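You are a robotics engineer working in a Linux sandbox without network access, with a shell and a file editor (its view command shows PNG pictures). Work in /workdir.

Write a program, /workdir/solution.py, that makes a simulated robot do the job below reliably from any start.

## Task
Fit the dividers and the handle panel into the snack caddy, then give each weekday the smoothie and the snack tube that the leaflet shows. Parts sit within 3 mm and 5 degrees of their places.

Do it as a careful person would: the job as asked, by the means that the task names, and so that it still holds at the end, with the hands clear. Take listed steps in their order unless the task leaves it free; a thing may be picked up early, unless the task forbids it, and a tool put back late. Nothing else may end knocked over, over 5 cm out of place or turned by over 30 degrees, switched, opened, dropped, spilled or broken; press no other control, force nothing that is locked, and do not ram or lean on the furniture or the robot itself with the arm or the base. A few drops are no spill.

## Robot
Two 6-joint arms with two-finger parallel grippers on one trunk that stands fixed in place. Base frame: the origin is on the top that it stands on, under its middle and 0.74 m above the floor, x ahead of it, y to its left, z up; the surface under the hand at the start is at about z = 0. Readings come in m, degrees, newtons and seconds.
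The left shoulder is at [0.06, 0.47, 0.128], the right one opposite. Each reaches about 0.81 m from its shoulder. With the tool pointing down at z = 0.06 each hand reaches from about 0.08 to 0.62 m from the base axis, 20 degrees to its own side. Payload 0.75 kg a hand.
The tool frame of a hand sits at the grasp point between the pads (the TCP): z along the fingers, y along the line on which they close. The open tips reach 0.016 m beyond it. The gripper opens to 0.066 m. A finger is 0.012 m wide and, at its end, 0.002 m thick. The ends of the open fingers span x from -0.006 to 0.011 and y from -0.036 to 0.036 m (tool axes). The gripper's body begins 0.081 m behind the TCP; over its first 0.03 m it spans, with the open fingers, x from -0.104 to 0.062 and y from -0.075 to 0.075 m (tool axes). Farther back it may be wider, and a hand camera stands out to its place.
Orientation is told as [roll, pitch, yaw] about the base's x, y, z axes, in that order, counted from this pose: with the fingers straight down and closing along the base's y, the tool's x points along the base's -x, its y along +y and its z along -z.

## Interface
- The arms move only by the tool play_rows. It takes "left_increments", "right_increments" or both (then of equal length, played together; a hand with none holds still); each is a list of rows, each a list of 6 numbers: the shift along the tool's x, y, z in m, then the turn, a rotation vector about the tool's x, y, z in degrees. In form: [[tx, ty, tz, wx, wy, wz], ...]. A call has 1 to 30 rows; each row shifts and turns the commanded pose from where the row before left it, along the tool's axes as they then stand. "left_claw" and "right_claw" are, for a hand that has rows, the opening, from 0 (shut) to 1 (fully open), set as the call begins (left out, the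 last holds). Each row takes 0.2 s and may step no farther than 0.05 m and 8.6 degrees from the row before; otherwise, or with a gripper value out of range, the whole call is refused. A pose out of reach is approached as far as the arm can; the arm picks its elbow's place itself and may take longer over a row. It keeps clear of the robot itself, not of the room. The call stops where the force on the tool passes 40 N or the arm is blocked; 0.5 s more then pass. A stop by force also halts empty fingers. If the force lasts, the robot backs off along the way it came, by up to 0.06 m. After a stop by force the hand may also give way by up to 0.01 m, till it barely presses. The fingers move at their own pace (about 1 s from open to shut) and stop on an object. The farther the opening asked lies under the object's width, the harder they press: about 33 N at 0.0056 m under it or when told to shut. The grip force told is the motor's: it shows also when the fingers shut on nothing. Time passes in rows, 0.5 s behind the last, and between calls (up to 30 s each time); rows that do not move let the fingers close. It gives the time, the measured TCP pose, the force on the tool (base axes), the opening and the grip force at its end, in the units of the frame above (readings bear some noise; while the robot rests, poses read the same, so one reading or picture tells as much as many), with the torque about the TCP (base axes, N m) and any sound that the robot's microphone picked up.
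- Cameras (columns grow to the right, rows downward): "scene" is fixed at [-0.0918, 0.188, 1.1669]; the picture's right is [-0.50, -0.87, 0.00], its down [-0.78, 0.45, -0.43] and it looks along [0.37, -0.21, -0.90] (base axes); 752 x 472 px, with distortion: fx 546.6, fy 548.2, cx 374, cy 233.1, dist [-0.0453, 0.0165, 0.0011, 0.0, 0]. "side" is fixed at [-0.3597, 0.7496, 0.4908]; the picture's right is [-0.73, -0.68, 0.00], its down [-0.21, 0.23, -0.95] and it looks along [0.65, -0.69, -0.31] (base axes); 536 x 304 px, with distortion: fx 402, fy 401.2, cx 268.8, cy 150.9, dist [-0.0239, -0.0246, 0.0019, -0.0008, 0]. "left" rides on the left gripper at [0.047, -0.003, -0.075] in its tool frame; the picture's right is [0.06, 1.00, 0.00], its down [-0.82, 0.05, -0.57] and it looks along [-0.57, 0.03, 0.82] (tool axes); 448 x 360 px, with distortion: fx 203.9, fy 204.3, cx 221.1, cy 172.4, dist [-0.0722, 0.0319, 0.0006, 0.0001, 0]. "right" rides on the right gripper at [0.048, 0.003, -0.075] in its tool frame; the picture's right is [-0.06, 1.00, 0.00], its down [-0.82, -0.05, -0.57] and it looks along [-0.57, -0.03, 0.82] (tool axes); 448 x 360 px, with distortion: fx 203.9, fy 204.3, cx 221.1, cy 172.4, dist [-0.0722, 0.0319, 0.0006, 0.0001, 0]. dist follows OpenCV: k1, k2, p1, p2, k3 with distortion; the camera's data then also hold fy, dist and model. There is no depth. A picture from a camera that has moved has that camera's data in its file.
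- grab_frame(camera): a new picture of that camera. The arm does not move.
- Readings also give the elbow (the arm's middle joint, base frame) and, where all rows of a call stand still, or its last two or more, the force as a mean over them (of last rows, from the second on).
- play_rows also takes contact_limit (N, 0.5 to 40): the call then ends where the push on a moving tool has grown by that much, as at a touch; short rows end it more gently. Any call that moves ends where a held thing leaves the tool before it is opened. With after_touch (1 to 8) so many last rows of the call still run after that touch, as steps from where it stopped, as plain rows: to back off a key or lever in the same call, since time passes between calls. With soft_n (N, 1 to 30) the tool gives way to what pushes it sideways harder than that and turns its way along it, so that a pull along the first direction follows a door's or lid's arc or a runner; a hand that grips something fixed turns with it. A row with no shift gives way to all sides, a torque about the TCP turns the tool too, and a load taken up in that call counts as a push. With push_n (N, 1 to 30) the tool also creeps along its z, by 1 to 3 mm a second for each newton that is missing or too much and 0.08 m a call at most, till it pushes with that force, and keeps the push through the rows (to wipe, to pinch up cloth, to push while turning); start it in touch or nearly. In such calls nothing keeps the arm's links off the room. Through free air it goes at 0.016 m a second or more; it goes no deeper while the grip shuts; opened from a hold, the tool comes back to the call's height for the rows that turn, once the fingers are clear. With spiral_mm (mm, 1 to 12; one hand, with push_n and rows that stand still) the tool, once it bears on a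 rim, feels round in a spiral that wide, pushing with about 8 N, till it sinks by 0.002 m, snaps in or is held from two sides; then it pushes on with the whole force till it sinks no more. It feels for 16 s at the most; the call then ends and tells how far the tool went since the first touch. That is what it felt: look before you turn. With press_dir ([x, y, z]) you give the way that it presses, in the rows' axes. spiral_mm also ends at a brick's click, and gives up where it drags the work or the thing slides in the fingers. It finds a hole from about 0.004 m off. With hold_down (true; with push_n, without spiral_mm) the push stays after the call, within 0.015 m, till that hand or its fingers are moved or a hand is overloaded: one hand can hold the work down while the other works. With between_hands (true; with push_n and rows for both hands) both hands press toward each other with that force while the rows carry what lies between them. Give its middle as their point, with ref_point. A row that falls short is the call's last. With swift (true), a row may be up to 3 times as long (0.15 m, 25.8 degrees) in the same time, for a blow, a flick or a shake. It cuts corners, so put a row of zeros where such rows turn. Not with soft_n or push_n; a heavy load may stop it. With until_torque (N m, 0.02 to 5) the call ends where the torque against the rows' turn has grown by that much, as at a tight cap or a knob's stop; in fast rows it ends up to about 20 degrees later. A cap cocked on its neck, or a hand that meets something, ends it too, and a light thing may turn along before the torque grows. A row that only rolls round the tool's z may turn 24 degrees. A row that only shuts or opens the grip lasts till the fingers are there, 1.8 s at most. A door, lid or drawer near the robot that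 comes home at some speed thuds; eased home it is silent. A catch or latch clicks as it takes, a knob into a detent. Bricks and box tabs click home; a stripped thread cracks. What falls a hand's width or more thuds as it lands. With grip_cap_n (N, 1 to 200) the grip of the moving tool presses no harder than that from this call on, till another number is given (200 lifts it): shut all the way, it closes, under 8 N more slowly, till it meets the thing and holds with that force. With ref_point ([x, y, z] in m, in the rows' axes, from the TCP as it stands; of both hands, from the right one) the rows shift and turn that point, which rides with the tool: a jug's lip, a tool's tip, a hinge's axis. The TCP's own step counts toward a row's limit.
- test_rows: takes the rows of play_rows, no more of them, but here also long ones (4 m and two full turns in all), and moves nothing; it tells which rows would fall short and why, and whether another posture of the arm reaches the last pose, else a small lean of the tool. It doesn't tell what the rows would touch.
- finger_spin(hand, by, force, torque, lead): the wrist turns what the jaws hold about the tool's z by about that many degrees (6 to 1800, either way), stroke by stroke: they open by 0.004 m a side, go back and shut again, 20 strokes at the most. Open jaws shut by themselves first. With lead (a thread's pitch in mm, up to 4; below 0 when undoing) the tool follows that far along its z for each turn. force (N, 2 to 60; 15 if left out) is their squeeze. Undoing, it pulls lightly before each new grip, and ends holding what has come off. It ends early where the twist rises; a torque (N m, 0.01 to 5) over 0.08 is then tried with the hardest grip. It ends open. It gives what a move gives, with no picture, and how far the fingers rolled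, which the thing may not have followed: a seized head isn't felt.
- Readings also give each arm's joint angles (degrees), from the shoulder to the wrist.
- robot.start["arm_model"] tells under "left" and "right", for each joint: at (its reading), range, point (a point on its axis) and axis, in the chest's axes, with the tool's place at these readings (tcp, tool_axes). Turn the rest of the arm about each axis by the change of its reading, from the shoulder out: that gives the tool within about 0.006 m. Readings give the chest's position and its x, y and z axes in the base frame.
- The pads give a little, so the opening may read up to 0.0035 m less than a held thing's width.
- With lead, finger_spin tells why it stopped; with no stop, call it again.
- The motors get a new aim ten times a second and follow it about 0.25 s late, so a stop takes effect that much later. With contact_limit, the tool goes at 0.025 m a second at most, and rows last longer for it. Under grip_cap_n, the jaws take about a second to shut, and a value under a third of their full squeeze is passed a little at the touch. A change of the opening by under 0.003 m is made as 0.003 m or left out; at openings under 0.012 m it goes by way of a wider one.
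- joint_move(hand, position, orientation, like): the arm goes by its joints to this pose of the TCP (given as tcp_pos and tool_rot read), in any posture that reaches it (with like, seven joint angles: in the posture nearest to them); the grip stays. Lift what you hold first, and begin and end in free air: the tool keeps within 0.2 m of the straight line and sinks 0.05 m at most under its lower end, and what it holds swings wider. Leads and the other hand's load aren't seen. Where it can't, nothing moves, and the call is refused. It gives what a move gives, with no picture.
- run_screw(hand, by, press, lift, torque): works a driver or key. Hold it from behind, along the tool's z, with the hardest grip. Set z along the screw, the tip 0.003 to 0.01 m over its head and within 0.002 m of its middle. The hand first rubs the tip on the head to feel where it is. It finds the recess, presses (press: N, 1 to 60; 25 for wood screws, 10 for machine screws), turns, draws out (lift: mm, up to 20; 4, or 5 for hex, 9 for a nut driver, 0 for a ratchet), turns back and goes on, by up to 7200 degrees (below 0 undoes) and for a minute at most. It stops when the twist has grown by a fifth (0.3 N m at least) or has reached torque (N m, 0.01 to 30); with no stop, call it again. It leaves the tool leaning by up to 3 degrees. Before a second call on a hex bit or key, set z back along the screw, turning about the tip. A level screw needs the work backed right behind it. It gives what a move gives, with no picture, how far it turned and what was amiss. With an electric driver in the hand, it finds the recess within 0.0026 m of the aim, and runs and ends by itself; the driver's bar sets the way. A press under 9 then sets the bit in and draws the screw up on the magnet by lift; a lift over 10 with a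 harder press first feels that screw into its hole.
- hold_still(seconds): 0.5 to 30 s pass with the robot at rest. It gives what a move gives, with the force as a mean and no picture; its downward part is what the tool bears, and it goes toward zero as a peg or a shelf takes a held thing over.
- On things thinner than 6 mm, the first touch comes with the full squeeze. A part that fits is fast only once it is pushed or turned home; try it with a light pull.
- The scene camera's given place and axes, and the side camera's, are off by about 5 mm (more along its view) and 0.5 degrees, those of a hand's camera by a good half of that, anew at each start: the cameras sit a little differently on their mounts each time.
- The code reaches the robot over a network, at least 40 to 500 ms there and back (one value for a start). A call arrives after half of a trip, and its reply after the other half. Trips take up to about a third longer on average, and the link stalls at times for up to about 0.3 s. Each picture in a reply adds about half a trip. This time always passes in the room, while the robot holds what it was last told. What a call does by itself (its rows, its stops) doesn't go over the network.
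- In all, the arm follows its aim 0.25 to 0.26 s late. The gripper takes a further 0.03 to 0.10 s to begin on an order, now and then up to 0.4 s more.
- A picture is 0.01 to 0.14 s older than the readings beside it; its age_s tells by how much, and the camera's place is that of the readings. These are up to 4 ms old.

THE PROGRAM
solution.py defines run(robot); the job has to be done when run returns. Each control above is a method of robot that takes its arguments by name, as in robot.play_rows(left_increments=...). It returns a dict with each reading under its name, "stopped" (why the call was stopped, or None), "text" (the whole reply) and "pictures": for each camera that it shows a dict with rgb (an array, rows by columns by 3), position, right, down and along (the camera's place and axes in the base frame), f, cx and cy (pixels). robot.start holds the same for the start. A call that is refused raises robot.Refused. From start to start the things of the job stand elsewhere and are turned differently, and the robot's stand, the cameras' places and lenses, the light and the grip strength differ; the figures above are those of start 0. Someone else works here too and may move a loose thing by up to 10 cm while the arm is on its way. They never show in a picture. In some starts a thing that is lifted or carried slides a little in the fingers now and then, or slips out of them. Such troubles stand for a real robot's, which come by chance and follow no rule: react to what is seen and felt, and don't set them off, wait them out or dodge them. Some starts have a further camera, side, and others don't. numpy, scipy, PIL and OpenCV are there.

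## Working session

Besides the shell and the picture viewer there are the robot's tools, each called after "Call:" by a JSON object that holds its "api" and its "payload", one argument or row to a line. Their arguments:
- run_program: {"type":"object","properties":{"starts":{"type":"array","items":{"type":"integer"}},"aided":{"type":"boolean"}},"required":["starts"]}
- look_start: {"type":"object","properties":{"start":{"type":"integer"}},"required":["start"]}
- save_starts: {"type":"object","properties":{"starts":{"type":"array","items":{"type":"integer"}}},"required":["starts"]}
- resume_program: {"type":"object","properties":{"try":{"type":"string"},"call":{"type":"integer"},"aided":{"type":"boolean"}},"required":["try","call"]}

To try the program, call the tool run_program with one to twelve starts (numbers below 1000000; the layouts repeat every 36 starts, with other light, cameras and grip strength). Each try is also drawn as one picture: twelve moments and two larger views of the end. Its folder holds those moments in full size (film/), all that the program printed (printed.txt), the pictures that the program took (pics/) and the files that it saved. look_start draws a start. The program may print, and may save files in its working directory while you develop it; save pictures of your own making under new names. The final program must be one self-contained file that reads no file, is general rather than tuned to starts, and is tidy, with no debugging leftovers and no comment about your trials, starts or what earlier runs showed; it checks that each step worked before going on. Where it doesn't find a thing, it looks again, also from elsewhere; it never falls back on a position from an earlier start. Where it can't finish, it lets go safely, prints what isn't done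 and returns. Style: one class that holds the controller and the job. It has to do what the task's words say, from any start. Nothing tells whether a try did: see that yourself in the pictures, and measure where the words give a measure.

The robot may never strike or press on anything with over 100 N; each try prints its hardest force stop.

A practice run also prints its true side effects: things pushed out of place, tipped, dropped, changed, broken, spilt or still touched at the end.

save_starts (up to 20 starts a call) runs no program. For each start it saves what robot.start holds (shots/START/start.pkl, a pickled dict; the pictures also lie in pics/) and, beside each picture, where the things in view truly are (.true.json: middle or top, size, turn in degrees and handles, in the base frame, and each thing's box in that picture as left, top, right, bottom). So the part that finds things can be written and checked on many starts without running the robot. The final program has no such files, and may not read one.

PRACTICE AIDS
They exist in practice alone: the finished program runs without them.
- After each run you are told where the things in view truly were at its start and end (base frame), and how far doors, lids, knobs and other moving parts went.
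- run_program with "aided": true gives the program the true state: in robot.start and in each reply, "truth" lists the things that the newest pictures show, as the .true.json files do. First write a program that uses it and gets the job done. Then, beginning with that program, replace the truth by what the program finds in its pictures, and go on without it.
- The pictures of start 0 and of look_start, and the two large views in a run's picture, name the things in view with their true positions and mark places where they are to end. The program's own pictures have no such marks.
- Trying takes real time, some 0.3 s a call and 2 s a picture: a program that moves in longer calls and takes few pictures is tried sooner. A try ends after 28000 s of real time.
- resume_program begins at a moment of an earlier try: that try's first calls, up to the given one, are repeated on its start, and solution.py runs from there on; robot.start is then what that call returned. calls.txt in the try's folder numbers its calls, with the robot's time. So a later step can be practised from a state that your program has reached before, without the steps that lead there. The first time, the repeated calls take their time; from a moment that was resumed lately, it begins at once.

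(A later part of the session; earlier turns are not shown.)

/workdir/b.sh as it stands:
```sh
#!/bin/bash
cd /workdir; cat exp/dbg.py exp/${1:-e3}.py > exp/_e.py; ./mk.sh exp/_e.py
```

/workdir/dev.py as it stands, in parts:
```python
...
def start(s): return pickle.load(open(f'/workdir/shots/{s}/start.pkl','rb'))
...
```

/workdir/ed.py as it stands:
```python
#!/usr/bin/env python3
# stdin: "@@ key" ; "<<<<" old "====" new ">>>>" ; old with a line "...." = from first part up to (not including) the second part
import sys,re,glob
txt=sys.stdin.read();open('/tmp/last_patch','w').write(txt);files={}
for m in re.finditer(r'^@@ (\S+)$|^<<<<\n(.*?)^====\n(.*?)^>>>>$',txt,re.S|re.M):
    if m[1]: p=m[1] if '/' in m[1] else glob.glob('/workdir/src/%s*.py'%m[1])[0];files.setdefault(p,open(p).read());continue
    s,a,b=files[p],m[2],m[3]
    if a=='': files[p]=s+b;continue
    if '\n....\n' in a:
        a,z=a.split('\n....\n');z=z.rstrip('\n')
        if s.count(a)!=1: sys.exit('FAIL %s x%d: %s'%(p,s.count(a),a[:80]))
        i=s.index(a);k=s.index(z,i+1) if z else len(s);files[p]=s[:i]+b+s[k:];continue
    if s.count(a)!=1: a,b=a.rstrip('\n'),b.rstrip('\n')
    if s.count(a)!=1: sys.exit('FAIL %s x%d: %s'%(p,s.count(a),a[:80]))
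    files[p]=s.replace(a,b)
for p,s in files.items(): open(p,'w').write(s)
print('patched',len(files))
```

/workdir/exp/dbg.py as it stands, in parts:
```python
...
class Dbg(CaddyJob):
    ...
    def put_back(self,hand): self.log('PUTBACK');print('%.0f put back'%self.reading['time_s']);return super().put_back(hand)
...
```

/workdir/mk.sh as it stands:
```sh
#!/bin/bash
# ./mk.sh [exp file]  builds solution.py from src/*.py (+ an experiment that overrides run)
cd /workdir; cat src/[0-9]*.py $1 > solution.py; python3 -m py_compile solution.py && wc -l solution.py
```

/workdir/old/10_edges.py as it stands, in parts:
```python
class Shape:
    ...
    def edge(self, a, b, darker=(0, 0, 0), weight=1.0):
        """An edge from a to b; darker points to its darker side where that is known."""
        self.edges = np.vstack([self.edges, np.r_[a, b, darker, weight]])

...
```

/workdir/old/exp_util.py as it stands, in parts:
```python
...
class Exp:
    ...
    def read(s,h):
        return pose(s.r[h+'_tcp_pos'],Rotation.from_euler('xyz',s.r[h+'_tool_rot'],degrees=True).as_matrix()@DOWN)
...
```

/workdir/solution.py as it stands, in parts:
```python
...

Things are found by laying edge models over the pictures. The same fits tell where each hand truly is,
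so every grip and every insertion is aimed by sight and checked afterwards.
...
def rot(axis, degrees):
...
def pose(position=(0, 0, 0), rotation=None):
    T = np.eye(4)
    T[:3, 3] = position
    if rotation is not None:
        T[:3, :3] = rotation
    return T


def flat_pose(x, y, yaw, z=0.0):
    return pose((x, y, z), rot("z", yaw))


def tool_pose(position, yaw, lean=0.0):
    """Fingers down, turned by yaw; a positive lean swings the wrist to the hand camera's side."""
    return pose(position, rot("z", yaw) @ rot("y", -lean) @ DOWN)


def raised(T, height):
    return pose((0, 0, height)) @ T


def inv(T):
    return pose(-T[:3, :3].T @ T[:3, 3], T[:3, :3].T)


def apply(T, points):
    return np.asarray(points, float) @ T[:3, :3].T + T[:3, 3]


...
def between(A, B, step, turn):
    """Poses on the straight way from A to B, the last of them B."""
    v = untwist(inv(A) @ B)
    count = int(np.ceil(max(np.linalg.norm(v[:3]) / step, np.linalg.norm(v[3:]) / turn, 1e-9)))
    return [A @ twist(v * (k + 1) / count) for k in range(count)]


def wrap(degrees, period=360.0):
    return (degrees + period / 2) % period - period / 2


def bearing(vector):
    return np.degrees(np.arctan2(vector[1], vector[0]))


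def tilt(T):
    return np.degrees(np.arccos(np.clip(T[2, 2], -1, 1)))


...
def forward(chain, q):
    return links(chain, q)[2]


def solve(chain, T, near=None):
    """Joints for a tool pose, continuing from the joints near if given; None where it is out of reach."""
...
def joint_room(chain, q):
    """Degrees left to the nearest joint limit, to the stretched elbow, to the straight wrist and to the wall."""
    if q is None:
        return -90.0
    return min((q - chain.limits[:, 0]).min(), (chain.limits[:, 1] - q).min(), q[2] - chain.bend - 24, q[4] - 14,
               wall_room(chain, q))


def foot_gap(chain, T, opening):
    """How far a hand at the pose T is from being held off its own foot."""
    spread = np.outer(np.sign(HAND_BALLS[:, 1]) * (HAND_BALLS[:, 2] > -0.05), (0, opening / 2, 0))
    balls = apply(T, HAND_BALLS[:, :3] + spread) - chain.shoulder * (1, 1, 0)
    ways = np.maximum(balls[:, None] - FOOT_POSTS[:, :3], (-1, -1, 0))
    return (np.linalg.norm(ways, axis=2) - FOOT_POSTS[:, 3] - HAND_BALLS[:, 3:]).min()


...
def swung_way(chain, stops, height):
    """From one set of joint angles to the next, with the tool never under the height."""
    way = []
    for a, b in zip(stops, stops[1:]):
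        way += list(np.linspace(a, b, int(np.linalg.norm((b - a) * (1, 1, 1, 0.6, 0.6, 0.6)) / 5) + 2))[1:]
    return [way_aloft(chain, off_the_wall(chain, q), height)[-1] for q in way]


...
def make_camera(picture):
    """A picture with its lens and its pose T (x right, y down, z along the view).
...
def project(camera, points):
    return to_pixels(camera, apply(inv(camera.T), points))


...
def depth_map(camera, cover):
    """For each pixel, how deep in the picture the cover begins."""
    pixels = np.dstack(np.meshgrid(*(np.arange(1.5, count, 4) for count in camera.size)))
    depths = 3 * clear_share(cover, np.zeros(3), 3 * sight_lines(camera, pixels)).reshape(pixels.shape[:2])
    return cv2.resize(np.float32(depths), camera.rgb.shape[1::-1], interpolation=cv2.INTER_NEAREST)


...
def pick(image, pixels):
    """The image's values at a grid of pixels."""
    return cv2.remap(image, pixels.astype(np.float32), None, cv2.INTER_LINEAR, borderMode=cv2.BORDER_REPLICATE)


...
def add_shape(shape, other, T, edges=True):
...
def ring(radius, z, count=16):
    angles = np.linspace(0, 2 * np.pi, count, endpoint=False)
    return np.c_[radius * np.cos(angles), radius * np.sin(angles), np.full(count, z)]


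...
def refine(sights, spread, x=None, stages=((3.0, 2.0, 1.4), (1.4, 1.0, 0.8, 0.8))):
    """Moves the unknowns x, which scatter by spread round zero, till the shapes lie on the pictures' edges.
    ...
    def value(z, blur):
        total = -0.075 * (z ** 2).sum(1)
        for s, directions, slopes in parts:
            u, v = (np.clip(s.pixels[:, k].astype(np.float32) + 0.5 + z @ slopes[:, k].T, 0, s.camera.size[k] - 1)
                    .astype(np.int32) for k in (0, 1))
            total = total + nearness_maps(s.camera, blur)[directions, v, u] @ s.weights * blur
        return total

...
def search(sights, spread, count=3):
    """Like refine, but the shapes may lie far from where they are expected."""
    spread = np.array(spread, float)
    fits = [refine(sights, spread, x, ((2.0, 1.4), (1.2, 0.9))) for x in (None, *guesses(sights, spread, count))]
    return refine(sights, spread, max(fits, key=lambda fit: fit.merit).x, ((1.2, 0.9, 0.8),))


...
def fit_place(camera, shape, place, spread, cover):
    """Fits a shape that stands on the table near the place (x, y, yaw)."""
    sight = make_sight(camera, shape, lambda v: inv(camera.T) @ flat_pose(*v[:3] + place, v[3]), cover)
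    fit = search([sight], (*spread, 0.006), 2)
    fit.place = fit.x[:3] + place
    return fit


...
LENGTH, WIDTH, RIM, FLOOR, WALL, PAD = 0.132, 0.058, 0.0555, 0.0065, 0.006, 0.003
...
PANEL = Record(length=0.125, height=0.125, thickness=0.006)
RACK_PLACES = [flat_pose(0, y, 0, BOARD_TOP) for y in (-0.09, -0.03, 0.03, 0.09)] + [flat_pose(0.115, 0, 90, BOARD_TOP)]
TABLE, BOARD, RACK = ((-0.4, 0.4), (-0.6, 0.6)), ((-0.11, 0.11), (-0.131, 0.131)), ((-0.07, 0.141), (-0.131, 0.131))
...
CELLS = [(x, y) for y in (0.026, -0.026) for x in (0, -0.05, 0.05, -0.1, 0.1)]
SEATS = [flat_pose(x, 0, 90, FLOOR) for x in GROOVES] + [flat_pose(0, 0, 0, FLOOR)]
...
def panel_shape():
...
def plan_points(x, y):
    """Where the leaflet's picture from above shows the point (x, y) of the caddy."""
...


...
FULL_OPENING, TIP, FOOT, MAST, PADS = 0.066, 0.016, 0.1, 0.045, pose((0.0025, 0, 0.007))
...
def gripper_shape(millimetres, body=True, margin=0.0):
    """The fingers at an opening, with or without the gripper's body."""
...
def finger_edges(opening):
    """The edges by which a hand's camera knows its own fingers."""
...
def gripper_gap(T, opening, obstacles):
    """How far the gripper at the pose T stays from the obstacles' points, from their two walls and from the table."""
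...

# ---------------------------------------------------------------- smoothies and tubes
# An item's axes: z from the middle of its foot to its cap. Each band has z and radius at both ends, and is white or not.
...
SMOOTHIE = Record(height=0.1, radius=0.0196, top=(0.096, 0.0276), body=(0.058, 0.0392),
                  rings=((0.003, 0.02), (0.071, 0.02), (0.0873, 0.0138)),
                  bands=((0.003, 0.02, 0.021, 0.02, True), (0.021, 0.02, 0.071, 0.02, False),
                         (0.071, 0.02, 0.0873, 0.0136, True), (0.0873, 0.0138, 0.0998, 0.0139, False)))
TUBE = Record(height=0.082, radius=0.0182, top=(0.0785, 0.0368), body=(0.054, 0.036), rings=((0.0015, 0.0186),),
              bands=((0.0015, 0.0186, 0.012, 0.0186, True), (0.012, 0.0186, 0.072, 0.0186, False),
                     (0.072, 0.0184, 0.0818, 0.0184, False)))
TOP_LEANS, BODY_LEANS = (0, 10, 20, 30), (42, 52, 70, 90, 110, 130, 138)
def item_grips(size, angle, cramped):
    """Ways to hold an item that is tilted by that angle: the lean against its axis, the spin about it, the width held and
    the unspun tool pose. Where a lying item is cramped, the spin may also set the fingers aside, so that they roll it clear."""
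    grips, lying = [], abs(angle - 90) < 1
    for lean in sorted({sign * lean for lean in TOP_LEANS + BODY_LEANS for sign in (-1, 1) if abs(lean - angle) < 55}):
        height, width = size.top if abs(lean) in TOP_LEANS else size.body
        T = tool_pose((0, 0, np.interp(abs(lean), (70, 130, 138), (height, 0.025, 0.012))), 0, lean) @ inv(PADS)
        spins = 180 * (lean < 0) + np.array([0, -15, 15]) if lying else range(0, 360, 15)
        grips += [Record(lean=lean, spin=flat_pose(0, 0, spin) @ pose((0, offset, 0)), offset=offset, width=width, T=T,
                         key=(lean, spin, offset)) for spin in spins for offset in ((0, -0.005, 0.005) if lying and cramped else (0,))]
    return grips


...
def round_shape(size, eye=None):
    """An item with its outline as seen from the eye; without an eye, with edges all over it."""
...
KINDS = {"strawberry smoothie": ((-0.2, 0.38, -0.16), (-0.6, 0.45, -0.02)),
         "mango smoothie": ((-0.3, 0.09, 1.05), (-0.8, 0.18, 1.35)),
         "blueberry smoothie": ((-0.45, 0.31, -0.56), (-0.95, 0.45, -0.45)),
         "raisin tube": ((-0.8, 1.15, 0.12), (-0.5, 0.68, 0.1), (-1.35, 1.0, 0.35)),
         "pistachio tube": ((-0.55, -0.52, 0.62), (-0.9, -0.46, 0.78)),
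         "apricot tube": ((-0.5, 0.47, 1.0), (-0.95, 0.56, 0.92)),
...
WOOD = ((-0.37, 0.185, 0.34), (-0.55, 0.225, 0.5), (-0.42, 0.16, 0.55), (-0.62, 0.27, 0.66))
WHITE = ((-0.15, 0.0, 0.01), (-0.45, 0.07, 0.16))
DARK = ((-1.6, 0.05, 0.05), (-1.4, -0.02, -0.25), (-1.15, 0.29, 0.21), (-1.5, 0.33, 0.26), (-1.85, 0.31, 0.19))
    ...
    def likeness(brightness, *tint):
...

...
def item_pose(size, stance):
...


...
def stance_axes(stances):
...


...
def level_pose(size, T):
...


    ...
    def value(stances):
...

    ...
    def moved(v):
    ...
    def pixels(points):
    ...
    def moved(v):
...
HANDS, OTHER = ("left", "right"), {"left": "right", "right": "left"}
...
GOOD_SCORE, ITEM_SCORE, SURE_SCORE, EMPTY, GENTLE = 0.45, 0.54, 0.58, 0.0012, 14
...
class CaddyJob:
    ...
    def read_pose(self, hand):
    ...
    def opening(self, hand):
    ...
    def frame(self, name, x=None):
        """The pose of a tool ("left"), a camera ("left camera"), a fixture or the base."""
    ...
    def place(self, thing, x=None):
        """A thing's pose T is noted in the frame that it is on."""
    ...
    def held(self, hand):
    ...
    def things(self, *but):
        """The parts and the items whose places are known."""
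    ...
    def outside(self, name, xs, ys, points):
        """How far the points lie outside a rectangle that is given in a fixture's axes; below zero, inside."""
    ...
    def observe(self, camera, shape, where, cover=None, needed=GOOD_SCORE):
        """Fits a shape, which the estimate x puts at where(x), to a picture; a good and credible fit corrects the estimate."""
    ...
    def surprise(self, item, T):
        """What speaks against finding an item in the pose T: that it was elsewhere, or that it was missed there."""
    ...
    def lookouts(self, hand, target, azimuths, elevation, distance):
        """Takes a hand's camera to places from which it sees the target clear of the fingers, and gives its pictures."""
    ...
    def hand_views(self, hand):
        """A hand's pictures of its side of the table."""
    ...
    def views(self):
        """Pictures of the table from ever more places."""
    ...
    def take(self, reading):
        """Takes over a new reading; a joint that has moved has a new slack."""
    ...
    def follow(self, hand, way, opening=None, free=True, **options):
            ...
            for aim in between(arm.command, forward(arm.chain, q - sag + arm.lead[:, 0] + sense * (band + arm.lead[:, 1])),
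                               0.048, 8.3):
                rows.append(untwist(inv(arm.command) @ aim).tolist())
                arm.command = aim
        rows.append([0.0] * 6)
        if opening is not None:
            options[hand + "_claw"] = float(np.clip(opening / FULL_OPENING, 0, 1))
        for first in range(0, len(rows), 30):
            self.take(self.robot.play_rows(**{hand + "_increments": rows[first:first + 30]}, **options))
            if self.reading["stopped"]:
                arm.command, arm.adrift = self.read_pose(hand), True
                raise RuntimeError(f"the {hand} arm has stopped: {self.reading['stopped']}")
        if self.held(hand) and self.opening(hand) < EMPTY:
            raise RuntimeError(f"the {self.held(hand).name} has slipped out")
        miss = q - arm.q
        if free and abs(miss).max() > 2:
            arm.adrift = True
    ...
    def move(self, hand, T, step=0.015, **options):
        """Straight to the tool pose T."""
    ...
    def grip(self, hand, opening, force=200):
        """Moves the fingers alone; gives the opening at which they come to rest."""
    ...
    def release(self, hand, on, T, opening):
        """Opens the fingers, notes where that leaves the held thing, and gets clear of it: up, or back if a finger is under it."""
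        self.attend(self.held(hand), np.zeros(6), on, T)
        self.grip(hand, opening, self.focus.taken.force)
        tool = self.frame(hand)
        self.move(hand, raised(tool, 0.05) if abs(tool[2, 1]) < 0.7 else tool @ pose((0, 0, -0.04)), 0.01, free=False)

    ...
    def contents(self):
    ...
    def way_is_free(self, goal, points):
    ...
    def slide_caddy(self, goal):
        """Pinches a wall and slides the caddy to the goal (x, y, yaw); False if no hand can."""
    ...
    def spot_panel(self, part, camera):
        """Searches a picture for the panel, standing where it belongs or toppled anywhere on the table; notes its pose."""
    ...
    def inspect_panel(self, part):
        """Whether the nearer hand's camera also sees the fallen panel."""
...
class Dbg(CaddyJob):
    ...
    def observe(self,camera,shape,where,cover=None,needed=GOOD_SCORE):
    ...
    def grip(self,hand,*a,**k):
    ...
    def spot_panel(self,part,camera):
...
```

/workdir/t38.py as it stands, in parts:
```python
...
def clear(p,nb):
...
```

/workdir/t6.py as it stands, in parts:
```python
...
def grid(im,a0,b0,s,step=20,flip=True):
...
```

```bash
cd /workdir && cat > /tmp/rl.py <<'E'
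import glob,sys,re
txt=open('/tmp/rl.txt').read()
blocks=re.split(r'^#### ',txt,flags=re.M)[1:]
edits={}
for b in blocks:
    head,_,body=b.partition('\n');f,r=head.split(':');a,_,z=r.partition('-')
    edits.setdefault(f,[]).append((int(a),int(z or a),body))
for f,es in edits.items():
    p=glob.glob(f'src/{f}_*.py')[0];L=open(p).read().splitlines(True)
    for a,z,body in sorted(es,reverse=True): L[a-1:z]=[body]
    open(p,'w').write(''.join(L))
E
cat > /tmp/rl.txt <<'E'
#### 10:120
        points = np.vstack([points_along(edge, 0.006) for edge in shape.edges])
#### 10:118
def points_along(edge, spacing):
    return np.linspace(edge[:3], edge[3:6], int(np.linalg.norm(edge[3:6] - edge[:3]) / spacing) + 2)


def edge_points(shape):
#### 20:183-184
    x, depth, leans = (0, 0.008, (0, 10, 20, 30)) if size is PANEL else (-0.012, 0.02, (10, 20, 30))
    return [tool_pose((x, 0, size.height - depth), 0, lean) @ pose((0, 0, -0.6 * TIP)) for lean in leans]
#### 20:189
    bar = pose((0, 0, PANEL.height - 0.007), rot("x", 90))
    return [bar @ tool_pose((0, 0, 0), flip, lean) @ pose((0, 0, 0.005 - TIP))
#### 25:4-5
# An item's axes: z from the middle of its foot to its cap. Each band has z and radius at both ends, and is white or
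# not. An item is gripped by its top or by its body: the height of the pads' middle, and the width there.
#### 25:18-27
    """Ways to hold an item that is tilted by that angle: the lean against its axis, the spin about it, the width held
    and the unspun tool pose. Where a lying item is cramped, the fingers may be set aside, so as to roll it clear."""
    grips, lying = [], abs(angle - 90) < 1
    leans = [lean for lean in TOP_LEANS + BODY_LEANS if -55 < lean - angle < (45 if lying else 55)]
    offsets = (0, -0.005, 0.005) if lying and cramped else (0,)
    for lean in sorted({sign * lean for lean in leans for sign in (-1, 1)}):
        height, width = size.top if abs(lean) in TOP_LEANS else size.body
        T = tool_pose((0, 0, np.interp(abs(lean), (70, 130, 138), (height, 0.025, 0.012))), 0, lean) @ inv(PADS)
        spins = 180 * (lean < 0) + np.array([0, -15, 15]) if lying else range(0, 360, 15)
        grips += [Record(lean=lean, spin=flat_pose(0, 0, spin) @ pose((0, offset, 0)), offset=offset, width=width, T=T,
                         key=(lean, spin, offset)) for spin in spins for offset in offsets]
#### 30:24-27
        scaled = (colours - np.float32([brightness, *tint])) @ np.float32(rot("x", bearing(tint)) / spreads)
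        return (1 + (scaled ** 2).sum(-1) / 8) ** -5 / np.float32(spreads.prod())

    palette = (*KINDS.values(), WOOD, WHITE, DARK)
    shares = np.stack([sum(likeness(*shade) for shade in shades) for shades in palette], -1)
#### 30:96
            patches += [(r * np.cos(a), r * np.sin(a), z, np.cos(a) * area, slope * area, white)
                        for a in np.arange(-2, 3) * 0.55]
#### 30:114-115
    evidence = np.dstack([own - 0.7 * wood - 0.2 * white, 0.6 * white - 0.4 * wood - 0.4 * own, -0.6 * own,
                          depth_map(camera, cover)])
    return Record(camera=camera, size=item.size, cover=cover, seeds=seeds, evidence=evidence)
#### 30:128
    areas = np.maximum(radial * patches[:, 3] + axial * patches[:, 4], 0)
    areas = areas * camera.K[0, 0] ** 2 / np.hypot(radial, axial) ** 3
#### 30:146
        shares = value(stances)[1]
        return [(share, item_pose(paint.size, stance)) for share, stance in zip(shares, stances) if share > 0.15]
#### 30:176-179
    if resting:
        fit = refine(sights, (0.004, 0.004, 0.002, 0.01, 0.01, 4))
    else:
        fit = search(sights, (0.005, 0.005, 0.01, 6, 6, 6))
    outline = fit.score * min(1, fit.support / 15)
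    return Record(T=level_pose(size, moved(fit.x)), ray=middle + fit.x[:3] - camera.T[:3, 3], outline=outline,
                  worth=min(share, 0.7) + outline - 0.3 * (not resting))
#### 35:18
    """For many falls, how well the panel's outline lies on edges and its face on dark pixels.
    Where it is seen edge on, that tells less."""
#### 35:25-26
    lines = [points_along(e, 0.025) for e in panel_shape().edges
             if min(e[1], e[4]) > 0 and np.linalg.norm(e[3:6] - e[:3]) > 0.03]
#### 35:30
    face = [(x, 0, z) for z, half in ((0.01, 0.115), (0.04, 0.115), (0.078, 0.046), (0.118, 0.034))
            for x in np.linspace(-half, half, 5)]
#### 50:33-35
            T, camera = self.read_pose(hand), make_camera(robot.start["pictures"][hand])
            self.arms[hand] = Record(chain=chain, q=solve(chain, T), command=T, adrift=True, mount=inv(T) @ camera.T,
                                     lead=np.zeros((6, 2)), lead_cov=np.tile(np.diag([0.04, 0.015]), (6, 1, 1)))
#### 50:115
        rooms += [np.linalg.norm(points[:, :2], axis=1) - MAST, -self.outside("table", *TABLE, points)]
        return np.min(rooms, axis=0)
#### 50:130
        clouds = [self.points_on(thing) for thing in self.things(*but) if thing.on not in HANDS]
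#### 50:128
    def points_on(self, thing):
        return apply(self.place(thing), edge_points(thing.shape))

    def obstacles(self, *but):
#### 50:137
            foot = ring(FOOT if z < 0.03 else 0.06, z, 24)
            clouds += [foot + arm.chain.shoulder * (1, 1, 0) for arm in self.arms.values()]
#### 50:154
                fingers = gripper_shape(round(self.opening(hand) * 1000), False, 0.0015)
                add_shape(shape, fingers, back @ self.frame(hand))
#### 50:164
        """Fits a shape, which the estimate x puts at where(x), to a picture.
        A good and credible fit corrects the estimate."""
#### 50:212
        fits = [fit_place(camera, shape, (x, y, former[2] + wrap(yaw - former[2], turns)), spread, cover)
                for x, y, yaw in places]
#### 50:236
            eye = apply(inv(self.place(thing)), camera.T[:3, 3])
            shape, needed = round_shape(thing.size, eye), max(needed, ITEM_SCORE)
#### 50:258
        twins = [self.points_on(thing) for thing in self.contents() if thing.name == loose[0].name]
#### 50:266
        return [Record(item=item, T=seen.T, ray=seen.ray, worth=seen.worth - self.surprise(item, seen.T))
                for item, seen in pairs]
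#### 50:273-275
            along = np.linspace(-0.3, 0.3, 4)[:, None] * paint.size.height
            cores = stances[:, None, :3] + stance_axes(stances)[:, None] * along
            room = np.minimum(tree.query(cores, distance_upper_bound=0.02)[0], cores[..., 2]).min(1)
            return np.where((room > 0.5 * paint.size.radius) & (stances[:, 2] < 0.14), stances[:, 2], np.nan)
#### 50:289
        """Takes a hand's camera to places from which it sees the target clear of the fingers; gives its pictures."""
#### 50:308
        azimuths = sorted(ahead + np.arange(-75, 76, 15),
                          key=lambda azimuth: abs(wrap(azimuth - yaw - side, 180)) + 0.5 * abs(azimuth - ahead))
#### 50:365
            self.take(self.robot.joint_move(hand=hand, position=T[:3, 3].tolist(), orientation=turn.tolist(),
                                            like=like.tolist()))
#### 50:377-378
            led = forward(arm.chain, q - sag + arm.lead[:, 0] + sense * (band + arm.lead[:, 1]))
            for aim in between(arm.command, led, 0.048, 8.3):
#### 50:419-420
        orders = {hand + "_increments": [[0.0] * 6], hand + "_claw": min(opening / FULL_OPENING, 1.0)}
        self.take(self.robot.play_rows(**orders, grip_cap_n=force))
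#### 50:428
        thing.taken = Record(width=self.opening(hand), force=force, grip=grip, on=thing.on, T=thing.T)
        thing.stray = False
#### 50:451
        """Opens the fingers, notes where that leaves the held thing, and gets clear of it:
        up, or back if a finger is under it."""
#### 50:487
                stops = [up[-1], np.r_[middle, up[-1][5]], np.r_[middle, down[0][5]], down[0]]
                swing = swung_way(arm.chain, stops, height)
#### 60:15
            suited = (place for place in places if self.way_is_free(place, points) and suits(place, True))
            if not any(self.slide_caddy(place) for place in suited):
#### 60:80-82
        if part.size is PANEL:
            return SEATS[4:]
        taken, shoulder = [other.T[0, 3] for other in self.contents()], self.arms["right"].chain.shoulder
        seats = [seat for seat in SEATS[:4] if all(abs(seat[0, 3] - x) > 0.01 for x in taken)]
        return sorted(seats, key=lambda seat: -np.linalg.norm((self.frame("caddy") @ seat)[:3, 3] - shoulder))
#### 60:103-104
            chain, tool = self.arms[hand].chain, caddy @ turned @ grip
            least = min(joint_room(chain, solve(chain, raised(tool, height))) for height in (0, RIM + 0.01))
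#### 60:122
        """Puts a hand's camera where it sees the face of a plate in that seat, away from the hand with that grip."""
#### 60:129-130
        azimuths = sorted(ahead + np.arange(-60, 61, 10), key=drawback)
        for elevation in (38, 50):
            for camera in self.lookouts(hand, target, azimuths, elevation, 0.3):
#### 60:160
        sightings = (self.spot_panel(part, camera) and self.inspect_panel(part) for camera in self.views())
        if part.size is not PANEL or not any(sightings):
#### 60:174
        """Searches a picture for the panel, standing where it belongs or toppled anywhere; notes its pose."""
#### 60:179
        poses = [self.frame("rack") @ RACK_PLACES[4]]
        poses += [raised(self.frame("caddy") @ SEATS[4], lift) for lift in (0, 0.02, 0.04)]
#### 60:191-192
        ways = {hand: target - arm.chain.shoulder for hand, arm in self.arms.items()}
        hand = min(HANDS, key=lambda hand: np.linalg.norm(ways[hand]) - 0.1 * (hand == "left"))
        azimuths = bearing(ways[hand]) + np.array([0, 30, -30])
#### 60:199
        """Looks at the caddy and at the held thing, which may have turned by about so much; True if that is seen."""
#### 60:215
            yaw = np.degrees(size * np.sin(1.5 * angle) / part.size.length)
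            wobble = flat_pose(size * np.cos(angle), size * np.sin(angle), yaw)
#### 70:11
        grips = [grip for grip in item_grips(item.size, tilt(T), least_gap < 0)
                 if not cell or abs(grip.lean) in TOP_LEANS]
#### 70:50-52
        for middle, lying in product((shoulder + (0.27, 0.15, 0), (0.15, 0, 0)), (False, True)):
            free, spots = grid[room > (0.065 if lying else 0.045)], []
#### 70:63
        """The first of the fewest moves, up to most, that bring an item into its cell.
        A move is the hold to pick it up with, the hold to put it down with, and the goal."""
#### 70:66

        def merit(move):
            worths = [hold.worth for hold in move[:2]]
            return min(worths) + 0.3 * sum(worths)

#### 70:77
                return max(found, key=merit)
#### 70:87
            peers = [item for item in loose if len(item.failed) == failures]
            for item in sorted(peers, key=lambda item: not item.moved):
#### 70:137
        """Picks an item up; False if a closer look calls for another plan. A hold counts as failed till it works."""
#### 70:155
        gap = self.hand_gap(hand, tool, hold.opening, self.obstacles(item))
#### 70:18
                gap = self.hand_gap(hand, tool, opening, obstacles)
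#### 70:3

    def hand_gap(self, hand, T, opening, obstacles):
        return min(gripper_gap(T, opening, obstacles), foot_gap(self.arms[hand].chain, T, opening) - 0.004)

#### 80:12-14
            if name in HANDS:
                self.find_fingers(name, camera)

    def find_fingers(self, hand, first_view):
        for camera in chained([first_view], self.hand_views(hand)):
            if self.observe(camera, finger_edges(self.opening(hand)), lambda x: self.frame(hand, x), needed=0.7):
                return
        raise RuntimeError(f"the {hand} camera does not see its fingers")
#### 80:24-26
                    self.items = [new_item(kind, cell) for kind, cell in zip(kinds, CELLS)]
#### 80:32
        """The kinds that a picture of the leaflet shows for the cells; None unless each day has one of either sort."""
#### 80:34
        points = apply(self.frame("leaflet"), plan_points(spots[..., 0], spots[..., 1]))
        colours = pick(camera.channels, project(camera, points))
#### 80:105-107
        steps = ((self.get_ready, 2), (self.read_leaflet, 2), (self.find_snacks, 2), (self.find_front, 3),
                 (self.assemble, 8), (self.return_caddy, 3), (self.fill, 20))
        try:
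            for step, tries in steps:
#### 25:16

def new_item(kind, cell):
    size = SMOOTHIE if "smoothie" in kind else TUBE
    return Record(name=kind, size=size, shape=round_shape(size), cell=cell, on=None, T=np.eye(4),
                  missed=[], failed=[], moved=False, stray=False)


E
python3 /tmp/rl.py && awk 'length>120 {print substr(FILENAME,5,2)":"FNR":"$0}' src/*.py; ./mk.sh; diff -U1 <(cat old/src_ctx9a/[0-9]*.py) solution.py | grep -v '^@@' | grep -v '^+' | cut -c1-110
```

```text
2229 solution.py
--- /dev/fd/63	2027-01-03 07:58:33.790472273 +0000
 
 def edge_points(shape):
     if shape.points is None:
-        points = np.vstack([np.linspace(e[:3], e[3:6], int(np.linalg.norm(e[3:6] - e[:3]) / 0.006) + 2) for e
         shape.points = points[np.unique(np.round(points / 0.002), axis=0, return_index=True)[1]]
     """Tool poses, in a plate's axes, that pinch it by its faces."""
-    spot, leans = ((0, 0, size.height - 0.008), (0, 10, 20, 30)) if size is PANEL else ((-0.012, 0, size.heig
-    return [tool_pose(spot, 0, lean) @ pose((0, 0, -0.6 * TIP)) for lean in leans]
 
     """Tool poses, in the panel's axes, that pinch its handle's bar by the edges, with one finger in the hole
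-    return [pose((0, 0, PANEL.height - 0.007), rot("x", 90)) @ tool_pose((0, 0, 0), flip, lean) @ pose((0, 0,
             for lean in (0, -15, 15) for flip in (0, 180)]
 # ---------------------------------------------------------------- smoothies and tubes
-# An item's axes: z from the middle of its foot to its cap. Each band has z and radius at both ends, and is w
-# It is gripped by its top or by its body: the height of the pads' middle, and the width there.
 
 
 def item_grips(size, angle, cramped):
-    """Ways to hold an item that is tilted by that angle: the lean against its axis, the spin about it, the w
-    the unspun tool pose. Where a lying item is cramped, the spin may also set the fingers aside, so that the
     grips, lying = [], abs(angle - 90) < 1
     leans = [lean for lean in TOP_LEANS + BODY_LEANS if -55 < lean - angle < (45 if lying else 55)]
     for lean in sorted({sign * lean for lean in leans for sign in (-1, 1)}):
         grips += [Record(lean=lean, spin=flat_pose(0, 0, spin) @ pose((0, offset, 0)), offset=offset, width=w
-                         key=(lean, spin, offset)) for spin in spins for offset in ((0, -0.005, 0.005) if lyi
     return grips
         spreads = np.array([0.28, 0.05 + 0.18 * strength, 0.03 + 0.05 * strength])
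-        distance = (((colours - np.float32([brightness, *tint])) @ np.float32(rot("x", bearing(tint)) / sprea
-        return (1 + distance / 8) ** -5 / np.float32(spreads.prod())
 
-    shares = np.stack([sum(likeness(*shade) for shade in shades) for shades in (*KINDS.values(), WOOD, WHITE,
     return shares[..., :-1] / (shares.sum(-1, keepdims=True) + 1e-3)
             z, r, area = z0 + share * (z1 - z0), r0 + share * (r1 - r0), (z1 - z0) / count * r0 * 0.55
-            patches += [(r * np.cos(a), r * np.sin(a), z, np.cos(a) * area, slope * area, white) for a in np.
             patches += [(0, side * (r + 0.007), z, area, area / 2, 2) for side in (-1, 1)]
         cv2.circle(smooth, tuple(map(int, seeds[-1])), int(np.clip(radius, 6, 40)), 0.0, -1)
-    evidence = [own - 0.7 * wood - 0.2 * white, 0.6 * white - 0.4 * wood - 0.4 * own, -0.6 * own, depth_map(c
-    return Record(camera=camera, size=item.size, cover=cover, seeds=seeds, evidence=np.dstack(evidence))
 
     local = apply(inv(camera.T), stances[:, None, :3] + (patches[:, :3] - (0, 0, paint.size.height / 2)) @ fr
-    areas = np.maximum(radial * patches[:, 3] + axial * patches[:, 4], 0) * camera.K[0, 0] ** 2 / np.hypot(ra
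     roles, pixels = patches[:, 5].astype(int), to_pixels(camera, local)
     def rated(stances):
-        return [(share, item_pose(paint.size, stance)) for share, stance in zip(value(stances)[1], stances) i
 
     sights = [make_sight(camera, shape, lambda v: inv(camera.T) @ moved(v), paint.cover)]
-    fit = refine(sights, (0.004, 0.004, 0.002, 0.01, 0.01, 4)) if resting else search(sights, (0.005, 0.005, 
     outline = fit.score * min(1, fit.support / 15)
-    return Record(T=level_pose(size, moved(fit.x)), outline=outline, worth=min(share, 0.7) + outline - 0.3 * 
-                  ray=middle + fit.x[:3] - camera.T[:3, 3])
 
 def fall_match(camera, dark, falls, blur):
-    """For many falls, how well the panel's outline lies on edges and its face on dark pixels; seen edge on, 
     poses = np.float32(inv(camera.T) @ fall_poses(camera, falls))
 
-    lines = [np.linspace(e[:3], e[3:6], int(np.linalg.norm(e[3:6] - e[:3]) / 0.025) + 2)
-             for e in panel_shape().edges if min(e[1], e[4]) > 0 and np.linalg.norm(e[3:6] - e[:3]) > 0.03]
     a, b = pixels(np.vstack([line[:-1] for line in lines])), pixels(np.vstack([line[1:] for line in lines]))
     directions = np.int32(np.round(np.arctan2(du, -dv) / np.pi * DIRECTIONS)) % DIRECTIONS
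-    face = [(x, 0, z) for z, half in ((0.01, 0.115), (0.04, 0.115), (0.078, 0.046), (0.118, 0.034)) for x in 
     facing = abs((poses[:, :3, 1] * poses[:, :3, 3]).sum(1)) / np.linalg.norm(poses[:, :3, 3], axis=1)
             chain = make_chain(robot.start["arm_model"][hand], np.array(robot.start["chest position"]))
-            self.arms[hand] = Record(chain=chain, q=solve(chain, self.read_pose(hand)), command=self.read_pos
-                                     mount=inv(self.read_pose(hand)) @ make_camera(robot.start["pictures"][ha
                                      lead=np.zeros((6, 2)), lead_cov=np.tile(np.diag([0.04, 0.015]), (6, 1, 1
         rooms += [self.outside(name, *FOOTPRINTS[name], points) for name in FOOTPRINTS if name in self.found 
-        return np.min([*rooms, np.linalg.norm(points[:, :2], axis=1) - MAST, -self.outside("table", *TABLE, p
 
 
     def obstacles(self, *but):
         """All that a gripper must keep off: points on the things and on the robot, and the walls."""
-        clouds = [apply(self.place(thing), edge_points(thing.shape)) for thing in self.things(*but) if thing.
         sheet = [(x, -0.006, z) for x in np.linspace(*SHEET[:2], 29) for z in np.linspace(*SHEET[2:], 21)]
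             clouds.append(ring(MAST if z < 0.03 else 0.03, z))
-            clouds += [ring(FOOT if z < 0.03 else 0.06, z, 24) + arm.chain.shoulder * (1, 1, 0) for arm in se
         x, y, _ = self.x[SLOT["table"]]
             if camera.name.startswith(hand):
-                add_shape(shape, gripper_shape(round(self.opening(hand) * 1000), False, 0.0015), back @ self.
             else:
     def observe(self, camera, shape, where, cover=None, needed=GOOD_SCORE):
-        """Fits a shape, which the estimate x puts at where(x), to a picture; a good and credible fit correct
         def seen(x):
         former = self.x[SLOT[name]]
-        fits = [fit_place(camera, shape, (x, y, former[2] + wrap(yaw - former[2], turns)), spread, cover) for
         if name in self.found:
         if thing.size in (SMOOTHIE, TUBE):
-            shape, needed = round_shape(thing.size, apply(inv(self.place(thing)), camera.T[:3, 3])), max(need
         return self.observe(camera, shape, lambda x: self.place(thing, x), self.cover(camera, thing), needed)
         """Poses in which a picture may show each of the loose items of one kind."""
-        twins = [apply(self.place(thing), edge_points(thing.shape)) for thing in self.contents() if thing.nam
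         paint = kind_paint(camera, shares, loose[0], self.cover(camera, *loose), twins)
         pairs += product(strays, self.stray_sightings(paint, loose, noted) if strays else ())
-        return [Record(item=item, T=seen.T, ray=seen.ray, worth=seen.worth - self.surprise(item, seen.T)) for
 
         def height(stances):
-            cores = stances[:, None, :3] + stance_axes(stances)[:, None] * np.linspace(-0.3, 0.3, 4)[:, None]
-            clear = np.minimum(tree.query(cores, distance_upper_bound=0.02)[0], cores[..., 2]).min(1) > 0.5 *
-            return np.where(clear & (stances[:, 2] < 0.14), stances[:, 2], np.nan)
 
     def lookouts(self, hand, target, azimuths, elevation, distance):
-        """Takes a hand's camera to places from which it sees the target clear of the fingers, and gives its 
         arm, obstacles = self.arms[hand], self.obstacles()
         ahead = bearing((x, y) - self.arms[hand].chain.shoulder[:2])
-        azimuths = sorted(ahead + np.arange(-75, 76, 15), key=lambda a: abs(wrap(a - yaw - side, 180)) + 0.5 
         return self.lookouts(hand, (x, y, 0.03), azimuths[:6], elevation, 0.28)
         with suppress(self.robot.Refused):
-            self.take(self.robot.joint_move(hand=hand, position=T[:3, 3].tolist(), orientation=turn.tolist(),
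             arm.command, arm.adrift = T, False
             sag, band = give(arm.chain, q)
-            for aim in between(arm.command, forward(arm.chain, q - sag + arm.lead[:, 0] + sense * (band + arm
-                               0.048, 8.3):
                 rows.append(untwist(inv(arm.command) @ aim).tolist())
         """Moves the fingers alone; gives the opening at which they come to rest."""
-        self.take(self.robot.play_rows(**{hand + "_increments": [[0.0] * 6], hand + "_claw": min(opening / FU
-                                       grip_cap_n=force))
         return self.opening(hand)
             raise RuntimeError(f"the fingers have missed the {thing.name}")
-        thing.taken, thing.stray = Record(width=self.opening(hand), force=force, grip=grip, on=thing.on, T=th
         askew = untwist(inv(self.frame(hand)) @ self.place(thing) @ grip)
     def release(self, hand, on, T, opening):
-        """Opens the fingers, notes where that leaves the held thing, and gets clear of it: up, or back if a 
         self.attend(self.held(hand), np.zeros(6), on, T)
                 middle = solve(arm.chain, self.park_pose(hand))[:5]
-                swing = swung_way(arm.chain, [up[-1], np.r_[middle, up[-1][5]], np.r_[middle, down[0][5]], do
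             self.follow(hand, up[1:] + swing + ([] if arm.adrift else down[1:]), opening, free=not arm.adrift
             points = points[points[:, 2] < RIM]
-            if not any(self.way_is_free(place, points) and suits(place, True) and self.slide_caddy(place) for
                 break
         """The seats that are left for a part, those far from the right hand's camera first."""
-        taken = [other.T[0, 3] for other in self.contents()]
-        seats = SEATS[4:] if part.size is PANEL else [seat for seat in SEATS[:4] if all(abs(seat[0, 3] - x) >
-        return sorted(seats, key=lambda seat: -np.linalg.norm((self.frame("caddy") @ seat)[:3, 3] - self.arms
 
         for (hand, grip), turned in product(self.plate_holds(part), (seat, seat @ flat_pose(0, 0, 180))):
-            chain = self.arms[hand].chain
-            least = min(joint_room(chain, solve(chain, raised(caddy @ turned @ grip, height))) for height in 
             if least > room:
     def post_observer(self, hand, seat, grip):
-        """Puts a hand's camera where it sees the face of a plate in that seat, away from the other hand with
         def drawback(azimuth):
         ahead = bearing(target - self.arms[hand].chain.shoulder)
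         for elevation in (38, 50):
-            for camera in self.lookouts(hand, target, sorted(ahead + np.arange(-60, 61, 10), key=drawback), e
                 return self.check("caddy", camera)
         """Takes the panel up again after it has slipped out, unless it has dropped into its seat."""
-        if part.size is not PANEL or not any(self.spot_panel(part, camera) and self.inspect_panel(part) for c
             raise RuntimeError(f"a {part.name} is lost")
     def spot_panel(self, part, camera):
-        """Searches a picture for the panel, standing where it belongs or toppled anywhere on the table; note
         pixels = np.dstack(np.meshgrid(*map(np.arange, camera.size))).reshape(-1, 2)
         dark = np.float32(shown * np.clip(5 * (self.white[camera.name][0] - camera.channels[..., 0] - 0.75), 
-        poses = [self.frame("rack") @ RACK_PLACES[4], *(raised(self.frame("caddy") @ SEATS[4], lift) for lift
         poses += fall_guesses(camera, dark, True) + fall_guesses(camera, dark, False)
         target = apply(self.place(part), PANEL_MIDDLE[:3, 3])
-        hand = min(HANDS, key=lambda hand: np.linalg.norm(target - self.arms[hand].chain.shoulder) - 0.1 * (h
-        azimuths = bearing(target - self.arms[hand].chain.shoulder) + np.array([0, 30, -30])
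         self.park(OTHER[hand])
     def watch(self, hands, turn=3.0):
-        """Looks at the caddy and at the held thing, which may have turned by about so much; gives whether th
         self.loosen((0.002, 0.0001, 0.002, 0.1, turn, 0.1))
             angle, size = 2 * np.pi * rounds * share, sway * min(1, 4 * (1 - share))
-            wobble = flat_pose(size * np.cos(angle), size * np.sin(angle), np.degrees(size * np.sin(1.5 * ang
             poses.append(self.over(part.on, self.frame("caddy") @ seat @ wobble, start + share * (end - start
 
     def stand(self, item, T, least_gap, role):
         obstacles.points = obstacles.points[np.linalg.norm(obstacles.points[:, :2] - T[:2, 3], axis=1) < 0.3]
-        grips = [grip for grip in item_grips(item.size, tilt(T), least_gap < 0) if not cell or abs(grip.lean)
         for grip, (hand, arm) in product(grips, self.arms.items()):
             for opening in grip.width + np.array([0.005] if cell else [0.017, 0.009]):
-                gap = min(gripper_gap(tool, opening, obstacles), foot_gap(arm.chain, tool, opening) - 0.004)
                 if gap > 0.005:
         poses, shoulder = [], self.arms["right"].chain.shoulder
-        for lying, needed, middle in ((False, 0.045, shoulder + (0.27, 0.15, 0)), (True, 0.065, shoulder + (0
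-                                      (False, 0.045, (0.15, 0, 0)), (True, 0.065, (0.15, 0, 0))):
-            free, spots = grid[room > needed], []
             for spot in free[np.argsort(np.linalg.norm(free - middle, axis=1))]:
     def next_move(self, item, most, least_gap):
-        """The first of the fewest moves, up to most, that bring an item into its cell: hold to pick, hold to
         def moves(start, goal):
 
         if not self.cell_is_free(item):
             if found:
-                return max(found, key=lambda move: min(move[0].worth, move[1].worth) + 0.3 * (move[0].worth +
             if count < most and here.holds:
         for failures, (most, least_gap) in product(sorted({len(item.failed) for item in loose}), STRICTNESS):
-            for item in sorted((item for item in loose if len(item.failed) == failures), key=lambda item: not
                 move = self.next_move(item, 4 if item.moved else most, least_gap)
     def pick_item(self, item, hold):
-        """Picks an item up; False if a closer look calls for another plan. A hold counts as failed till it h
         hand = hold.hand
         tool = T @ hold.grip.spin @ hold.grip.T
-        gap = min(gripper_gap(tool, hold.opening, self.obstacles(item)), foot_gap(self.arms[hand].chain, tool
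         item.hold = hold = hold if gap > min(better.gap, 0.006) - 0.001 else better
             self.white[camera.name] = table_colour(camera, self.cover(camera)) - np.float32(WOOD[0])
-            if name in HANDS and not any(self.observe(view, finger_edges(self.opening(name)), lambda x: self.
-                                         for view in chained([camera], self.hand_views(name))):
-                raise RuntimeError(f"the {name} camera does not see its fingers")
 
                 if kinds in readings:
-                    sizes = [SMOOTHIE if "smoothie" in kind else TUBE for kind in kinds]
-                    self.items = [Record(name=kind, size=size, shape=round_shape(size), cell=cell, on=None, T
-                                         missed=[], failed=[], moved=False, stray=False) for kind, size, cell
                     return
     def read_plan(self, camera):
-        """The kinds that a picture of the leaflet shows for the cells; None unless each day has a smoothie a
         spots = np.array(CELLS)[:, None] + np.vstack([ring(0.004, 0, 6), ring(0.008, 0, 12)])[:, :2]
-        colours = pick(camera.channels, project(camera, apply(self.frame("leaflet"), plan_points(spots[..., 0
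         shares = colour_shares(colours - self.white[camera.name])[..., :len(KINDS)].mean(1)
     def run(self):
         try:
-            for step, tries in ((self.get_ready, 2), (self.read_leaflet, 2), (self.find_snacks, 2), (self.fin
-                                (self.assemble, 8), (self.return_caddy, 3), (self.fill, 20)):
                 self.persist(step, tries)
```

```bash
cd /workdir && ./ed.py <<'E'
@@ 50
<<<<
        self.robot, self.reading = robot, robot.start
====
        self.robot, self.reading = robot, robot.start
        self.troubles = (RuntimeError, np.linalg.LinAlgError, robot.Refused)
>>>>
@@ 80
<<<<
            except (RuntimeError, self.robot.Refused):
====
            except self.troubles:
>>>>
<<<<
        except (RuntimeError, self.robot.Refused) as trouble:
====
        except self.troubles as trouble:
>>>>
<<<<
            with suppress(RuntimeError, self.robot.Refused):
                if self.held(hand):
                    self.put_back(hand)
            with suppress(RuntimeError, self.robot.Refused):
====
            with suppress(*self.troubles):
                if self.held(hand):
                    self.put_back(hand)
            with suppress(*self.troubles):
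>>>>
@@ exp/dbg.py
<<<<
('robot','reading','truth')
====
('robot','reading','truth','troubles')
>>>>
E
cat > lint.py <<'E'
import ast,builtins,collections,sys
src=open('solution.py').read();t=ast.parse(src)
loads=collections.Counter(n.id for n in ast.walk(t) if isinstance(n,ast.Name) and isinstance(n.ctx,ast.Load))
attrs=collections.Counter(n.attr for n in ast.walk(t) if isinstance(n,ast.Attribute) and isinstance(n.ctx,ast.Load))
top=set()
for n in t.body:
    if isinstance(n,(ast.FunctionDef,ast.ClassDef)): top.add(n.name)
    elif isinstance(n,(ast.Import,ast.ImportFrom)): top|={a.asname or a.name for a in n.names}
    elif isinstance(n,ast.Assign): top|={m.id for x in n.targets for m in ast.walk(x) if isinstance(m,ast.Name)}
print('unused top',[n for n in top if not loads[n]])
fs=[n for n in t.body if isinstance(n,ast.FunctionDef)]
for c in t.body:
    if isinstance(c,ast.ClassDef):
        ms=[m for m in c.body if isinstance(m,ast.FunctionDef)];fs+=ms
        print(c.name,'unused methods',[m.name for m in ms if not attrs[m.name]])
        names={m.name for m in ms}|{n.attr for n in ast.walk(c) if isinstance(n,ast.Attribute) and isinstance(n.ctx,ast.Store)}
        print('unknown self',{n.attr for n in ast.walk(c) if isinstance(n,ast.Attribute) and isinstance(n.value,ast.Name) and n.value.id=='self'}-names)
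for f in fs:
    st={n.id for n in ast.walk(f) if isinstance(n,ast.Name) and isinstance(n.ctx,ast.Store)}|{n.arg for n in ast.walk(f) if isinstance(n,ast.arg)}|{n.name for n in ast.walk(f) if isinstance(n,ast.FunctionDef) and n is not f}
    ld={n.id for n in ast.walk(f) if isinstance(n,ast.Name) and isinstance(n.ctx,ast.Load)}
    u=ld-st-top-set(dir(builtins));v=st-ld-{'_','self'};sh=st&top
    if u or v or sh: print(f.name,'undefined',u,'unused',v,'shadows',sh)
E
./mk.sh && python3 lint.py; ls runs | awk -F'_start' '$1>=16 && $1!=24 && $1!=25 {print $2%36}' | sort -n | uniq -c | awk '{printf "%s:%s ",$2,$1}'
```

```text
patched 3
2230 solution.py
unused top []
CaddyJob unused methods ['__init__']
unknown self set()
colour_steps undefined set() unused set() shadows {'reach'}
guesses undefined set() unused set() shadows {'reach', 'apart'}
likely_places undefined set() unused set() shadows {'run'}
plate_shape undefined set() unused set() shadows {'ring'}
offers undefined set() unused set() shadows {'guesses'}
run undefined {'trouble'} unused set() shadows set()
0:1 1:1 2:1 3:2 4:1 5:1 6:1 7:1 8:2 9:2 10:1 11:1 12:1 13:1 14:1 15:1 16:1 17:1 18:1 19:1 20:1 21:1 22:4 23:1 24:2 26:1 27:1 29:1 32:1 34:1 35:1 
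```

```bash
cd /workdir && python3 - <<'E'
import re
def ren(p,fn,old,new):
    s=open(p).read()
    m=re.search(r'^( *)def %s\(.*?(?=^\1(def |@|# -)|\Z)'%fn,s,flags=re.M|re.S)
    body=re.sub(r'(?<![\w.])%s\b'%old,new,m.group(0))
    open(p,'w').write(s[:m.start()]+body+s[m.end():])
ren('src/10_vision.py','colour_steps','reach','span')
ren('src/10_vision.py','guesses','reach','span')
ren('src/10_vision.py','guesses','apart','distance')
ren('src/10_vision.py','likely_places','run','way')
ren('src/20_models.py','plate_shape','ring','outline')
ren('src/50_robot.py','offers','guesses','likely')
E
./mk.sh && python3 lint.py && awk 'length>120' solution.py; cp -r src old/src_ctx9b; ./b.sh; df -h /workdir | tail -1
```

```text
2230 solution.py
unused top ['run']
CaddyJob unused methods ['__init__']
unknown self set()
run undefined {'trouble'} unused set() shadows set()
2332 solution.py
/dev/vda        252G  6.8G   75G   9% /
```

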